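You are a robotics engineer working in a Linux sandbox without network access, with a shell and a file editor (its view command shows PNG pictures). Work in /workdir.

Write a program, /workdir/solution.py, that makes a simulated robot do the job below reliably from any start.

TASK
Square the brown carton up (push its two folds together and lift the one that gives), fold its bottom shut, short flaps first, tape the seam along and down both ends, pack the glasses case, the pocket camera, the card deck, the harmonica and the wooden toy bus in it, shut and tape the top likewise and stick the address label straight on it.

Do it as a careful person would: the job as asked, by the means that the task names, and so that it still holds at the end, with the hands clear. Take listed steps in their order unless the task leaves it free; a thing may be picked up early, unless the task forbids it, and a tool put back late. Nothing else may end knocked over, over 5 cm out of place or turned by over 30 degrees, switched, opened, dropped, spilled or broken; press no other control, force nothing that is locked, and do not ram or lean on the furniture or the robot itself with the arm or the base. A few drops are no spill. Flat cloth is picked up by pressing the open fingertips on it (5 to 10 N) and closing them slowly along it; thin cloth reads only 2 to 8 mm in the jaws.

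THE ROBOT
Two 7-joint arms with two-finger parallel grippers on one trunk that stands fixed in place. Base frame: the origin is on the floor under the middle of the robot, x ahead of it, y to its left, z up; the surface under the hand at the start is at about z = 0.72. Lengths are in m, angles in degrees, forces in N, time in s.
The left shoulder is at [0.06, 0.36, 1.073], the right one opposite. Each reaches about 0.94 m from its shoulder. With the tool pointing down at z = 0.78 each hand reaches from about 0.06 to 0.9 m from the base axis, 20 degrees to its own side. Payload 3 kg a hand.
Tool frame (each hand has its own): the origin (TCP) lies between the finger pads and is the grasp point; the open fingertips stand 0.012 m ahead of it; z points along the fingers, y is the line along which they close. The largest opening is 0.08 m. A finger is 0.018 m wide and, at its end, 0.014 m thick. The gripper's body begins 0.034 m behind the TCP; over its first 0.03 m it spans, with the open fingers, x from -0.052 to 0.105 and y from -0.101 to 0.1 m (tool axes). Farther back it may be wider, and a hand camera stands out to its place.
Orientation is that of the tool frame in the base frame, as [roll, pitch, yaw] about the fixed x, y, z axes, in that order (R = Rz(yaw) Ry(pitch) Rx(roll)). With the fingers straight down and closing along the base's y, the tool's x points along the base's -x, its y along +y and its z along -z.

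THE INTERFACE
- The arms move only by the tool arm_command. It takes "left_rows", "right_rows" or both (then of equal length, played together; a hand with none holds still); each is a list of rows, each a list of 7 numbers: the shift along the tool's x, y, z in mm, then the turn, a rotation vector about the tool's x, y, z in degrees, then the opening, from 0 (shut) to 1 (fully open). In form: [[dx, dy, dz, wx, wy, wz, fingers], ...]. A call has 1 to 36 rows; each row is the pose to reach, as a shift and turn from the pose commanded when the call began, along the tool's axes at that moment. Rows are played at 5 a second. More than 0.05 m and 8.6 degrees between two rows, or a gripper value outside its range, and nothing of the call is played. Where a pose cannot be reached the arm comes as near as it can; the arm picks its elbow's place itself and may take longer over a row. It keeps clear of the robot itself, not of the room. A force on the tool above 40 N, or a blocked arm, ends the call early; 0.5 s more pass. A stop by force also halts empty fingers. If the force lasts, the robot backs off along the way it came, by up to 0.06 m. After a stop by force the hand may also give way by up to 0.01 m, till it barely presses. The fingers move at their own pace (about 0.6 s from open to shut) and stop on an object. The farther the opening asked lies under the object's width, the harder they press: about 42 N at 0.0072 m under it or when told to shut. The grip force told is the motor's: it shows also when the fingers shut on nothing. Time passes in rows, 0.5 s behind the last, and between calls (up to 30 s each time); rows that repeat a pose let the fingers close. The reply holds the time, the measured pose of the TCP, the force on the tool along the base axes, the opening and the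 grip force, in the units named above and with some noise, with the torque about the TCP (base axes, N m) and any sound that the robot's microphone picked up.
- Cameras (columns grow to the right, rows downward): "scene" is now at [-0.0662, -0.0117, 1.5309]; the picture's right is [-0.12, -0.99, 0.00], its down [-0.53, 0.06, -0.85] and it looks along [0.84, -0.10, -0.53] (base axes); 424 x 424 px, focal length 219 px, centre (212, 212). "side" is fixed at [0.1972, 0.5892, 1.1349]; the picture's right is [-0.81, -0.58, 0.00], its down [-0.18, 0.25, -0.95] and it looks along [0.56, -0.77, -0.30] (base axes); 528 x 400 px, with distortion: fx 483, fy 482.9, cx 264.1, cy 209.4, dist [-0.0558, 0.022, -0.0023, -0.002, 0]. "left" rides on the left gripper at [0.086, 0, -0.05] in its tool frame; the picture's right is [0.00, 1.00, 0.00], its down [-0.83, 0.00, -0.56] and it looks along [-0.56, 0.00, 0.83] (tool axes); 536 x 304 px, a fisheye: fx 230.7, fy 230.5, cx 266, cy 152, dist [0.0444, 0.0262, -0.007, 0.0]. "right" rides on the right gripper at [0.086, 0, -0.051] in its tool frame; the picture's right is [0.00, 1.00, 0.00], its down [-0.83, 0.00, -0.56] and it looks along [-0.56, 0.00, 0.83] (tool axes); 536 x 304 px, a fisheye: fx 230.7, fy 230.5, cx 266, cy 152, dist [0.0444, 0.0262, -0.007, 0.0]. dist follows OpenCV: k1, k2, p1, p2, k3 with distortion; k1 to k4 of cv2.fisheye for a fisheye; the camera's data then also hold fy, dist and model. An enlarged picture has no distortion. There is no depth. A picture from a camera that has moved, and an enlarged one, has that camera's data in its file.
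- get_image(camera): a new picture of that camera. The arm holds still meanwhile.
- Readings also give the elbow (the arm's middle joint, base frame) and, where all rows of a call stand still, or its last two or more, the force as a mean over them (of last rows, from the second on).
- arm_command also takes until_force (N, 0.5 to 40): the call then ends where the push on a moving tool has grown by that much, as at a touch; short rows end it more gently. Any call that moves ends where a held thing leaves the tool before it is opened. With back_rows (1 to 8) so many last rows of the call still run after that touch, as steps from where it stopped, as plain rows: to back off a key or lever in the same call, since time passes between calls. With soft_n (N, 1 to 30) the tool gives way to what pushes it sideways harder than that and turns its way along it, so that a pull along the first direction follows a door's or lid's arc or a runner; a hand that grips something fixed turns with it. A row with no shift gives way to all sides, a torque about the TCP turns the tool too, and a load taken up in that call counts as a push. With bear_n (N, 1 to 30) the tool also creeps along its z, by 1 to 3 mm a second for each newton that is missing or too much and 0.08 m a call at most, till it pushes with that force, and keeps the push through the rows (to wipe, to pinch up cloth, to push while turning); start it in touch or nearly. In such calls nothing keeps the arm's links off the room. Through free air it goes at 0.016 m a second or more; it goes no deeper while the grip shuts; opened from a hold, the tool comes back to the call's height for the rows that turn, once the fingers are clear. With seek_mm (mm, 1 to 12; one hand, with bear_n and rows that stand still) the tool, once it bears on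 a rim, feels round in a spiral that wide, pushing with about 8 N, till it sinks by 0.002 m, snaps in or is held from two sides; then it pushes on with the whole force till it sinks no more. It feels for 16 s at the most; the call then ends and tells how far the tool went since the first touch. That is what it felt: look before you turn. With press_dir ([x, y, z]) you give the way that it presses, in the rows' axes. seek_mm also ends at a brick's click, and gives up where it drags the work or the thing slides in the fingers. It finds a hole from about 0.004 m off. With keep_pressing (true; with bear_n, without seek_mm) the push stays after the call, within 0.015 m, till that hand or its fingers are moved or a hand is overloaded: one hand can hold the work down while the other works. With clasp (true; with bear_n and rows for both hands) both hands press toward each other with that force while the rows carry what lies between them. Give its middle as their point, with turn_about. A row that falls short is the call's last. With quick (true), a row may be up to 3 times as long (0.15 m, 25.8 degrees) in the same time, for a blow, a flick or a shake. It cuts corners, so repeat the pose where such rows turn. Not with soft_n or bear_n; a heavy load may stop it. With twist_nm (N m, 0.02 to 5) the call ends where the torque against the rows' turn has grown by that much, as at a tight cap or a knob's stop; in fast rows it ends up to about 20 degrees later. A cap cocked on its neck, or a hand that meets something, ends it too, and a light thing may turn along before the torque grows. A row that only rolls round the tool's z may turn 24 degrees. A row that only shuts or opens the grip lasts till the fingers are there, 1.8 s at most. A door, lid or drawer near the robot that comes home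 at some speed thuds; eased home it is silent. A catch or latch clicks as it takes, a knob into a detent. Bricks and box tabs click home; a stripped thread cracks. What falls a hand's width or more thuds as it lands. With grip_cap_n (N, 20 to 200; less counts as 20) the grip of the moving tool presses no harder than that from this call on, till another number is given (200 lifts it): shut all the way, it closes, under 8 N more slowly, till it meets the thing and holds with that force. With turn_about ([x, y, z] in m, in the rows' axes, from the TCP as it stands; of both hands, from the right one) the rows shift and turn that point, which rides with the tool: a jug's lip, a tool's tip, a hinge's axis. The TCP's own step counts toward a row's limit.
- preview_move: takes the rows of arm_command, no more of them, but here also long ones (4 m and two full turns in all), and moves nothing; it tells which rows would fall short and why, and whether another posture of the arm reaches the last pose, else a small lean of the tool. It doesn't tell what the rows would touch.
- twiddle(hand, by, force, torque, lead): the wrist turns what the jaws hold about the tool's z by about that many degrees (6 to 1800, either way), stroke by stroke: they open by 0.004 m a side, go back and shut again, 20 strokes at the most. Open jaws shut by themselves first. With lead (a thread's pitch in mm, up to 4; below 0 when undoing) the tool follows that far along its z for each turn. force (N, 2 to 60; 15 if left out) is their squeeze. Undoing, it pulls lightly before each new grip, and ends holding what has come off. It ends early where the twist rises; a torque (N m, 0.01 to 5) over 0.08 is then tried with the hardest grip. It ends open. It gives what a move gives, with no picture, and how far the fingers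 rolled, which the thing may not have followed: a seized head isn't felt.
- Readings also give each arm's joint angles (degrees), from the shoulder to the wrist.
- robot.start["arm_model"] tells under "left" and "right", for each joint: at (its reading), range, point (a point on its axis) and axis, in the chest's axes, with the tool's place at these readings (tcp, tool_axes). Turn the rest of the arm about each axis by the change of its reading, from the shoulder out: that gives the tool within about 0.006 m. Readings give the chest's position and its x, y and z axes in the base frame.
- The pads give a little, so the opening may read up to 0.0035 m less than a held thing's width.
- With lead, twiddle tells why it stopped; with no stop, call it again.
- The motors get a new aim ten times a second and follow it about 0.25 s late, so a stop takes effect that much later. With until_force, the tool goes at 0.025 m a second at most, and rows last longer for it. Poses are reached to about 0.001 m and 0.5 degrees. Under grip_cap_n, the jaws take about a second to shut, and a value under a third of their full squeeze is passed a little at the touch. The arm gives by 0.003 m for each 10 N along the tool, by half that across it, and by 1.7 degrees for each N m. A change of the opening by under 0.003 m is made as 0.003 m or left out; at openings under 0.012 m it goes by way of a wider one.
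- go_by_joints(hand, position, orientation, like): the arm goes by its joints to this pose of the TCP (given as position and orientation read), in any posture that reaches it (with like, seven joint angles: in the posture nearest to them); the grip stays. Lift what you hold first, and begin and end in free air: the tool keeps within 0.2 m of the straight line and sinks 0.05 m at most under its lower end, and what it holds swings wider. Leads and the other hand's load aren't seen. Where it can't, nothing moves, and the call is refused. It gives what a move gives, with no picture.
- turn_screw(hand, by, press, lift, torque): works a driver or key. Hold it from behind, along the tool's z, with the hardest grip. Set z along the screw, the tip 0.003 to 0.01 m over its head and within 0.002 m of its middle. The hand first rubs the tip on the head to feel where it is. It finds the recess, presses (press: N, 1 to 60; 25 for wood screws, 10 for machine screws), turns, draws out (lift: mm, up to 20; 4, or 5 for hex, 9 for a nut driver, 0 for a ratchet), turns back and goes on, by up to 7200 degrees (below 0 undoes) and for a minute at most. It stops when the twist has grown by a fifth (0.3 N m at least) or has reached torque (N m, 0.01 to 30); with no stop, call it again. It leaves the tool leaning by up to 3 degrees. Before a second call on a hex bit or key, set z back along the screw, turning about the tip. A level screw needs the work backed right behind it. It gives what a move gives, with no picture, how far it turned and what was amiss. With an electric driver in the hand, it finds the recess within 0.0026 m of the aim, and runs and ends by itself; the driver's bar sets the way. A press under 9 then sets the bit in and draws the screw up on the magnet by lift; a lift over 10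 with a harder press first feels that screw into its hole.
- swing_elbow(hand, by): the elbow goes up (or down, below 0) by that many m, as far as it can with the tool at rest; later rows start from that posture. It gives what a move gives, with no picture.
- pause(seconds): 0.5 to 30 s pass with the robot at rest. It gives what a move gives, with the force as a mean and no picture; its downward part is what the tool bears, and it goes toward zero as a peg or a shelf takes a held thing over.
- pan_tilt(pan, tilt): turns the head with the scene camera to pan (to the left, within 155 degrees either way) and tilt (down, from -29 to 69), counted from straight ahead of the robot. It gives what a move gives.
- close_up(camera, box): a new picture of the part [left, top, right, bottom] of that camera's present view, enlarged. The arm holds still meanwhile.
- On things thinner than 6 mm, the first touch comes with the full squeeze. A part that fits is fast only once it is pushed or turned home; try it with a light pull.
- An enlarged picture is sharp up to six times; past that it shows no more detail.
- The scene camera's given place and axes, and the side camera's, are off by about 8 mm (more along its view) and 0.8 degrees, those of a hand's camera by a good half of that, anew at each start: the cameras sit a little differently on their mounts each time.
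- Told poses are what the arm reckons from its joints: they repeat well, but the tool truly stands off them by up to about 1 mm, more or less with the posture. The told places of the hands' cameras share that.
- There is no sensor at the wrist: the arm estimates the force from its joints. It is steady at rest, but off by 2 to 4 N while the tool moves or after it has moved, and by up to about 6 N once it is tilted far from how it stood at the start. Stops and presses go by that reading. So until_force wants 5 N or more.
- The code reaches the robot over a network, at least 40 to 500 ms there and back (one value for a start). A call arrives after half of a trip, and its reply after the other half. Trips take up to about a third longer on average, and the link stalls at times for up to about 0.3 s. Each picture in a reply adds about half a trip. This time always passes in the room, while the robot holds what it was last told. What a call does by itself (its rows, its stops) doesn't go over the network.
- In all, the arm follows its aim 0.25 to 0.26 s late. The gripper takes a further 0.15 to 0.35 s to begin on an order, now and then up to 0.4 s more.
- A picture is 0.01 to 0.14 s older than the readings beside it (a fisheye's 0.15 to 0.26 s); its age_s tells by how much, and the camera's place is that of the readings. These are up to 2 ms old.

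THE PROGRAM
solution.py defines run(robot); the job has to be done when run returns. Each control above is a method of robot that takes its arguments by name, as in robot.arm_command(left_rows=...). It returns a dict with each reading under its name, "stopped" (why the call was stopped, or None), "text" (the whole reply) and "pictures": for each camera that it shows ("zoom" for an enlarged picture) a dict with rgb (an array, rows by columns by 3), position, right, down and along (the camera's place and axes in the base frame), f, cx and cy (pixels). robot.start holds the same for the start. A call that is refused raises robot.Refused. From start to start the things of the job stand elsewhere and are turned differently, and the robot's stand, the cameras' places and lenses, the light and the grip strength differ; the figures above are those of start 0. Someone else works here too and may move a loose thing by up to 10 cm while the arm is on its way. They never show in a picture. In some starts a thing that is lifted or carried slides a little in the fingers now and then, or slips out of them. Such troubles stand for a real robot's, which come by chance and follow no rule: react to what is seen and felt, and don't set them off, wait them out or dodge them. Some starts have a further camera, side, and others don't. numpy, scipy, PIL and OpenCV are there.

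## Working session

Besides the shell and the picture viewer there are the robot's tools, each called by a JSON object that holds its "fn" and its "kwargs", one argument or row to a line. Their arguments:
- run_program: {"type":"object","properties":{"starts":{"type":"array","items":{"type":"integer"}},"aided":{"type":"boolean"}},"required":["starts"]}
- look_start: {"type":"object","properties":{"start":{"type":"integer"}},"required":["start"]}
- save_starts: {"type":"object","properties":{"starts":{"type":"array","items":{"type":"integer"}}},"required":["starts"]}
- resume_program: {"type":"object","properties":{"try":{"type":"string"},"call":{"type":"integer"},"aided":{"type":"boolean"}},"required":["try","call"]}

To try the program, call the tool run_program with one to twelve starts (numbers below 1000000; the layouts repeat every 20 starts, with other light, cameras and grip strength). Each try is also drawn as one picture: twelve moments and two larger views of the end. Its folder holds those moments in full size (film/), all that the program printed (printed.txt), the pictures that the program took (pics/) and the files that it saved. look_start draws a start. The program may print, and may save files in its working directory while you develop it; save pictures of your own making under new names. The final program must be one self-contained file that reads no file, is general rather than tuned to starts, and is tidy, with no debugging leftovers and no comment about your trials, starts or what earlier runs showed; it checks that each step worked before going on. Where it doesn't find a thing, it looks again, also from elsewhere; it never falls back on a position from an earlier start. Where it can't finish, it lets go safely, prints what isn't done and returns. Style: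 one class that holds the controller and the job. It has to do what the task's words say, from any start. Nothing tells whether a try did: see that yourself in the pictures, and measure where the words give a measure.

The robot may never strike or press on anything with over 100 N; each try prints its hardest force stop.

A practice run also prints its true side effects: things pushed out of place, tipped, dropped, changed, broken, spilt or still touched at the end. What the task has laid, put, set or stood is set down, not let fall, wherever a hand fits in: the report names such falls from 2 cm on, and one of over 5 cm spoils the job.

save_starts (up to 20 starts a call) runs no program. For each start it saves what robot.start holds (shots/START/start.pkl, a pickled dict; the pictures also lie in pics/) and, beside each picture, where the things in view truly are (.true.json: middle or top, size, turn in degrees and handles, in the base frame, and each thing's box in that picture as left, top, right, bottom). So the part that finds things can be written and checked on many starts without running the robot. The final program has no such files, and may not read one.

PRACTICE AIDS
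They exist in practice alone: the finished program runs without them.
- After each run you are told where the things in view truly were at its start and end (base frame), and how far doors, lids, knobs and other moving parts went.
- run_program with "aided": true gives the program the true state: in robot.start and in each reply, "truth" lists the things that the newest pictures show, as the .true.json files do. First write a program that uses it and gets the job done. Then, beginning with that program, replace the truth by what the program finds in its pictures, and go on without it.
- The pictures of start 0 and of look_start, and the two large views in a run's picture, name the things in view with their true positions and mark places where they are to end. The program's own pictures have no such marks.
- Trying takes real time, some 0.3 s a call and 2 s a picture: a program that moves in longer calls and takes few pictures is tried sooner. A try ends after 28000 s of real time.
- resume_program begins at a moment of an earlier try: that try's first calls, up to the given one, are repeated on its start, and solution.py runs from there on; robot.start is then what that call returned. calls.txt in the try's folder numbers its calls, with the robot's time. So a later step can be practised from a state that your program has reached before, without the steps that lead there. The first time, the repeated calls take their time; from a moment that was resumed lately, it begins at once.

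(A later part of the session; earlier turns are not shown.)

View /workdir/w/v.png

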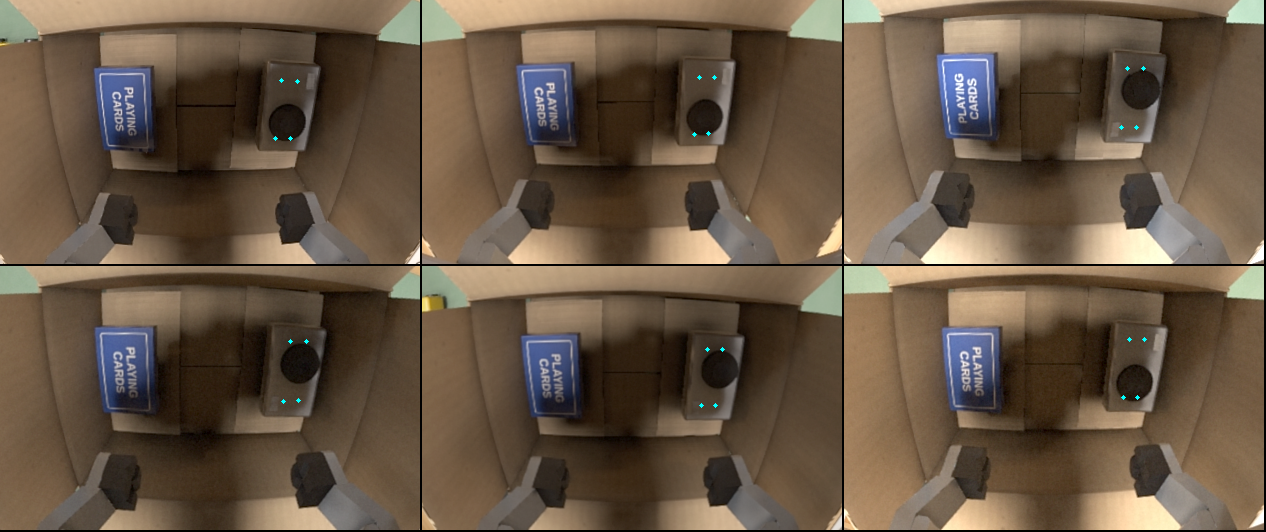

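```bash
cd /workdir; wc -l w/src/*; ls runs | tail -20; cat w/mk.py
```

```text
   48 w/src/a_head.py
  293 w/src/b_geom.py
  359 w/src/c_vision.py
  986 w/src/d_job.py
 1686 total
079_start17
080_start17
081_start22
081_start3
081_start8
082_start10
082_start12
082_start13
082_start15
082_start16
082_start18
082_start20
082_start21
082_start4
082_start6
082_start8
082_start9
083_start1
084_start18
085_start18
#!/usr/bin/env python
"""mk.py [-t carton,things] [-r run stage] [-l last] [-f]  builds solution.py"""
import argparse,glob,pickle,base64
a=argparse.ArgumentParser(); a.add_argument('-t',default=''); a.add_argument('-r',nargs=2); a.add_argument('-l',type=int,default=99); a.add_argument('-f',action='store_true'); a.add_argument('-x'); a=a.parse_args()
src=''.join(open(f).read() for f in sorted(glob.glob('/workdir/w/src/[a-d]_*.py')))
if not a.f:
    state,calls,first='',0,0
    if a.r:
        first=int(a.r[1]); calls,d=pickle.load(open(f'/workdir/runs/{a.r[0]}/state_{first:02d}.pkl','rb')); state=base64.b64encode(pickle.dumps(d)).decode(); print('resume',a.r[0],'call',calls)
    src+=f'\nTRUE={a.t.split(",")!r}; FIRST={first}; LAST={a.l}; CALLS={calls}\nSTATE={state!r}\n'+open('/workdir/w/dev.py').read()+(open(a.x).read() if a.x else '')
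open('/workdir/solution.py','w').write(src); compile(src,'solution.py','exec')
```

```bash
cd /workdir; cat w/src/a_head.py w/src/b_geom.py
```

```text
"""Make up a carton, pack it, tape it and label it with two arms.

Things are found by fitting simple solids to their outlines against the green work board. The same
fit first calibrates the cameras. Lengths are in m, angles in degrees, forces in N.
"""
from contextlib import suppress
from functools import lru_cache
from itertools import product

import cv2
import numpy as np
from scipy.spatial.transform import Rotation

HANDS, CAMERAS, SIDE = ("left", "right"), ("left", "right", "scene"), {"left": 1, "right": -1}
UP = np.array([0.0, 0.0, 1.0])
DOWN = np.diag([-1.0, 1.0, -1.0])

# The carton: half its inner length and width, its card, its flaps, and half a wall's height at a
# long and at a short flap's crease.
HALF_LONG, HALF_SHORT, CARD, FLAP = 0.11, 0.08, 0.0035, 0.081
CREASE_LONG, CREASE_SHORT = 0.0505, 0.0465
WALL_LONG, WALL_SHORT = HALF_LONG + CARD / 2, HALF_SHORT + CARD / 2

# How high the carton's middle is when it stands on open flaps and on its shut bottom.
MIDDLE = {"inverted": CREASE_LONG + FLAP, "upright": CREASE_LONG + CARD / 2}

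# Where the arms work best on the carton (x, y, direction of its length).
FOLD_PLACE, TAPE_PLACE = (0.68, -0.13, 90.0), (0.688, -0.187, -22.5)
FLIP_PLACE, PACK_PLACE = (0.69, -0.14, -12.0), (0.684, -0.22, 90.0)

# The goods in packing order: size, colour, the grasp's height and greatest sideways lean, then how each
# is laid in the carton: the hand's lean (it is pushed to that end afterwards) and the grasp's height.
GOODS = {
    "card deck": dict(size=(0.087, 0.056, 0.02), colour="blue", grasp=0.019, lean=8, tip=25, laid=0.031),
    "pocket camera": dict(size=(0.092, 0.053, 0.02), colour="grey", grasp=0.019, lean=8, tip=-24, laid=0.035),
    "glasses case": dict(size=(0.143, 0.053, 0.034), colour="red", grasp=0.02, lean=12, tip=0, laid=0.02),
    "toy bus": dict(size=(0.088, 0.031, 0.034), colour="yellow", grasp=0.029, lean=20, tip=0, laid=0.063),
    "harmonica": dict(size=(0.099, 0.025, 0.017), colour="grey", grasp=0.018, lean=8, tip=0, laid=0.086),
}
THINGS = ("tape gun", "label", "glasses case", "card deck", "toy bus", "pocket camera", "harmonica")

# The tape gun on its side, x along its handle: where it is gripped, and its roller from there. At the
# carton's near end the wrist has room only if the gun heads at least GUN_NEAR_HEADING.
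GUN_GRIP, GUN_GRIP_HEIGHT, GUN_ROLLER = 0.005, 0.0275, np.array([0.185, -0.034, 0.0015])
GUN_NEAR_HEADING = -18.0

# The label, its height on the feeder, and how far beside its middle it is pinched.
LABEL_LENGTH, LABEL_WIDTH, LABEL_HEIGHT, LABEL_PINCH = 0.114, 0.076, 0.075, 0.022


# ---------------------------------------------------------------------------------------- geometry

def unit(v):
    v = np.asarray(v, float)
    return v / np.linalg.norm(v, axis=-1, keepdims=True)


def sin(angle):
    return np.sin(np.radians(angle))


def cos(angle):
    return np.cos(np.radians(angle))


def about(axis, angle):
    return cv2.Rodrigues(np.asarray(axis, float) * np.radians(angle))[0]


def rx(angle):
    return about([1, 0, 0], angle)


def ry(angle):
    return about([0, 1, 0], angle)


def rz(angle):
    return about([0, 0, 1], angle)


def heading(angle):
    return np.array([cos(angle), sin(angle), 0.0])


def wrap(angle, centre=0.0, period=180.0):
    """The angle that equals this one but for whole periods and lies nearest to centre."""
    return centre + (angle - centre + period / 2) % period - period / 2


def frame(z, x):
    z = unit(z)
    x = unit(x - z * (x @ z))
    return np.column_stack([x, np.cross(z, x), z])


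def at(point, z):
    return np.array([point[0], point[1], z])


# A solid is a convex prism: an array [2, n, 3] of the corners of its two ends.

def slab(corner, u, v, w):
    ring = corner + np.array([0 * u, u, u + v, v])
    return np.array([ring, ring + w])


def block(length, width, low, high, x=0.0, y=0.0, bevel=0.0):
    a, b = length / 2, width / 2
    half = [(a, bevel - b), (a, b - bevel), (a - bevel, b), (bevel - a, b)] if bevel else [(a, -b), (a, b)]
    ring = half + [(-p, -q) for p, q in half]
    return np.array([[(x + p, y + q, z) for p, q in ring] for z in (low, high)])


def drum(radius, low, high, x=0.0, y=0.0):
    return np.array([[(x + radius * cos(a), y + radius * sin(a), z) for a in range(0, 360, 12)] for z in (low, high)])


def placed(solids, position, turn):
    return [s @ turn.T + position for s in solids]


def faces(solid):
    """Outward normals and offsets of a solid's sides, then of its two ends."""
    low, high = solid
    along = np.roll(low, -1, 0) - low
    end = np.cross(along[0], along[1])
    normals = unit(np.vstack([np.cross(along, high - low), end, end]))
    points = np.vstack([low, low[0], high[0]])
    normals *= np.sign(np.sum(normals * (points - solid.mean((0, 1))), 1))[:, None]
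    return normals, np.sum(normals * points, 1)


def hides(solid, eye, points):
    """Which points lie in or behind the solid, seen from eye."""
    normals, offsets = faces(solid)
    slope = (points - eye) @ normals.T
    cross = (offsets - normals @ eye) / np.where(np.abs(slope) < 1e-12, 1e-12, slope)
    enter = np.where(slope < 0, cross, 0).max(1)
    leave = np.where(slope >= 0, cross, 1).min(1)
    return np.maximum(enter, 0) < np.minimum(leave, 1)


def planes_of(solids):
    """The faces of several solids in one array [solid, face, normal and offset]."""
    planes = [np.column_stack(faces(solid)) for solid in solids]
    return np.array([np.resize(each, (max(map(len, planes)), 4)) for each in planes])


def clearance(points, planes):
    """How far each point is from the nearest solid (a lower bound)."""
    return (planes[..., :3] @ points.T - planes[..., 3:]).max(1).min(0)


def wall_line(corner, k):
    """Where the inside of a wall begins, how it runs, and its outward direction; walls go +y, -x, -y, +x."""
    a, b = np.array([HALF_LONG, 0, 0]), HALF_SHORT * heading(corner)
    ring = [a + b, b - a, -a - b, a - b]
    run = ring[(k + 1) % 4] - ring[k]
    return ring[k], run, unit([run[1], -run[0], 0])


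def flap_solid(corner, k, side, fold):
    """The upper (side 1) or lower (-1) flap of a wall, folded in by an angle."""
    start, run, out = wall_line(corner, k)
    reach, face = side * UP * cos(fold) - out * sin(fold), out * cos(fold) + side * UP * sin(fold)
    root = start + unit(run) * 0.003 + (out - face) * CARD / 2 + side * UP * (CREASE_SHORT if k % 2 else CREASE_LONG)
    return slab(root, run - unit(run) * 0.006, reach * FLAP, face * CARD)


def carton_solids(corner=90.0, upper=(0, 0, 0, 0), lower=0.0):
    """Each wall and its two flaps about the carton's middle, x along it; corner is the angle between the walls."""
    solids = []
    for k in range(4):
        start, run, out = wall_line(corner, k)
        solids += [slab(start - UP * CREASE_LONG, run, out * CARD, UP * 2 * CREASE_LONG),
                   flap_solid(corner, k, 1, upper[k]), flap_solid(corner, k, -1, lower)]
    return solids


def hand_solids(opening):
    """A hand in its tool's axes: two fingers, body, the bulge behind it, camera and wrist."""
    gap = opening * 0.04
    fingers = [np.array([[(x, side * (gap + y), z) for y, z in
                          ((0, 0.012), (0.014, 0.012), (0.024, -0.012), (0.024, -0.034), (0, -0.034))]
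                         for x in (-0.01, 0.01)]) for side in (-1, 1)]
    camera = np.array([[(x, y, z) for x, z in ((0.096, -0.05), (0.105, -0.068), (0.07, -0.11), (0.02, -0.11),
                                               (0.02, -0.06), (0.07, -0.04))] for y in (-0.022, 0.022)])
    return fingers + [block(0.044, 0.2, -0.11, -0.034), block(0.032, 0.05, -0.085, -0.044, x=-0.036),
                      camera, block(0.09, 0.09, -0.26, -0.108, bevel=0.026)]


def edge_points(solids):
    points = []
    for low, high in solids:
        for a, b in zip(np.vstack([low, low, high]), np.vstack([high, np.roll(low, 1, 0), np.roll(high, 1, 0)])):
            points.append(np.linspace(a, b, int(np.linalg.norm(b - a) / 0.012) + 2))
    return np.vstack(points)


@lru_cache
def hand_points(opening):
    """Points on the edges of the fingers, and of the rest of the hand."""
    solids = hand_solids(opening)
    return edge_points(solids[:2]), edge_points(solids[2:])


def thing_bodies(name, place, floor):
    """The bodies of one of the goods, the tape gun or the label, at a place (x, y, direction)."""
    if name == "tape gun":
        bodies = [[block(0.127, 0.02, 0.014, 0.044, x=-0.0395)], [drum(0.0533, 0.007, 0.0555, 0.0835, 0.0273)],
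                  [drum(0.038, 0.055, 0.056, 0.0835, 0.0273)]]
    elif name == "label":
        bodies = [[block(LABEL_LENGTH + 0.001, LABEL_WIDTH + 0.0005, LABEL_HEIGHT, LABEL_HEIGHT + 0.001)]]
    else:
        length, width, height = GOODS[name]["size"]
        bodies = [[block(length, width, 0.006 if name == "toy bus" else 0, height)]]
        if name == "glasses case":
            bodies = [[block(length, width, 0.01, 0.025, bevel=0.008),
                       block(length - 0.014, width - 0.014, 0.002, height, bevel=0.005)]]
    return [placed(body, at(place, floor), rz(place[2])) for body in bodies]


def carton_body(form, values, floor):
    """The carton's solids. values: x, y, direction, corner angle and the four upper flaps' angles."""
    if form == "lying":
        turn = rz(values[2]) @ np.array([[0, 0, -1.0], [-1, 0, 0], [0, 1, 0]])
        return placed(carton_solids(values[3]), at(values, floor + CARD + HALF_SHORT * sin(values[3])), turn)
    solids = carton_solids(values[3], values[4:8], 90 if form == "upright" else 0)
    return placed(solids, at(values, floor + MIDDLE[form]), rz(values[2]))


def obstacle(name, place, floor):
    """The room that a thing takes up; the label's includes its feeder."""
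    if name == "tape gun":
        solids = [block(0.135, 0.03, 0, 0.046, x=-0.04), block(0.03, 0.05, 0, 0.058, 0.022, 0.014),
                  block(0.11, 0.11, 0, 0.058, 0.0835, 0.0273, bevel=0.031), block(0.13, 0.085, 0, 0.058, 0.14, -0.008)]
    elif name == "label":
        overhang = ((-0.059, 0.001), (-0.059, -0.001), (-0.048, -0.012), (0, -0.012), (0, 0.001))
        solids = [block(0.12, 0.12, 0, LABEL_HEIGHT + 0.001, x=0.026),
                  np.array([[(x, y, LABEL_HEIGHT + z) for x, z in overhang] for y in (-0.044, 0.044)])]
    else:
        length, width, height = GOODS[name]["size"]
        solids = [block(length + 0.002, width + 0.004, 0, max(height, 0.028 if name == "pocket camera" else 0.02))]
    return placed(solids, at(place, floor), rz(place[2]))


def shoulder(hand):
    return np.array([0.06, 0.36 * SIDE[hand], 1.073])


def wrist(position, turn, towards):
    """The wrist joint's place, which is offset from the hand's axis toward a point, and the offset's direction."""
    base, z = position - 0.2104 * turn[:, 2], turn[:, 2]
    offset = unit(towards - base - z * ((towards - base) @ z))
    return base + 0.088 * offset, offset


def stretch(hand, position, turn):
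    """How far the arm's wrist joint is from its shoulder; 0.719 at most."""
    return np.linalg.norm(wrist(position, turn, shoulder(hand))[0] - shoulder(hand))


def wrist_housing(hand, position, turn):
    """Points along the wrist's motor, which sticks out to one side, with the elbow on top."""
    arm = wrist(position, turn, shoulder(hand))[0] - shoulder(hand)
    along = np.linalg.norm(arm) / 2 - 0.0238 / np.linalg.norm(arm)
    elbow = shoulder(hand) + frame(arm, UP) @ [np.sqrt(max(0.327 ** 2 - along ** 2, 0)), 0, along]
    joint, offset = wrist(position, turn, elbow)
    return joint + np.outer([0, 0.04, 0.08], np.cross(turn[:, 2], offset))


def strain_of(hand, position, turn):
    """What it costs the arm to come down to a pose; infinite where it can't."""
    length = max(stretch(hand, position + UP * rise, turn) for rise in (0, 0.07))
    if length > 0.7145 or abs(split_turn(hand, turn)[3] + 30 * SIDE[hand]) > 155:
        return np.inf
    return 600 * max(length - 0.695, 0)


def finger_room(pose, planes, part=0):
    """How near the fingers (part 1: the rest of the hand) come to solids on the way down to a pose."""
    position, turn, opening = pose
    points = hand_points(opening)[part] @ turn.T + position
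    return clearance(np.vstack([points + UP * rise for rise in (0, 0.03, 0.07)]), planes).min()


def crowding(hand, pose, planes, margin):
    """What it costs that the wrist, the hand and the fingers come near to solids; infinite within a margin."""
    cost = 0.0
    for room, least, ample in ((lambda: clearance(wrist_housing(hand, *pose[:2]), planes).min(), 0.063, 0.07),
                               (lambda: finger_room(pose, planes), 0.0, 0.006),
                               (lambda: finger_room(pose, planes, 1), 0.003, 0.012)):
        distance = room()
        if distance < least + margin:
            return np.inf
        cost += 2500 * max(ample - distance, 0)
    return cost


def within_reach(hand, pose):
    """The pose, drawn toward the robot as far as the arm's length asks."""
    position, turn, opening = pose
    while stretch(hand, position, turn) > 0.695:
        position = position + 0.01 * unit(at(shoulder(hand), position[2]) - position)
    return position, turn, opening


def split_turn(hand, turn):
    """A hand's orientation as its lean from upright (a rotation vector) and a yaw within its wrist's range."""
    axis = np.cross(-UP, turn[:, 2])
    lean = axis / max(np.linalg.norm(axis), 1e-12) * np.degrees(np.arctan2(np.linalg.norm(axis), -turn[2, 2]))
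    level = about(lean, -1) @ turn @ DOWN
    return np.r_[lean, wrap(np.degrees(np.arctan2(level[1, 0], level[0, 0])), -30 * SIDE[hand], 360)]


def join_turn(parts):
    return about(parts[:3], 1) @ rz(parts[3]) @ DOWN


def grasp_turn(direction, tilt=0.0, lean=0.0):
    """A hand with its camera opposite a direction, tilted toward that direction and leaning across it."""
    return rz(direction) @ rx(lean) @ ry(tilt) @ DOWN


def touching(point, normal, turn, press=0.0, opening=0.0):
    """The pose in which the fingertips lie on a surface, pressed into it by a distance."""
    local = np.abs(turn.T @ normal)
    standoff = 0.009 * local[0] + (0.014 + 0.04 * opening) * local[1]
    return point + normal * (standoff - press) - turn[:, 2] * 0.012, turn, opening


def moved(pose, shift=(0, 0, 0), opening=None):
    return pose[0] + shift, pose[1], pose[2] if opening is None else opening


def tween(keys, count):
    """count rows that run evenly through a table of keys, the first left out."""
    keys = np.array(keys, float)
    return np.column_stack([np.interp(np.linspace(0, len(keys) - 1, count + 1)[1:], range(len(keys)), column)
                            for column in keys.T])
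```

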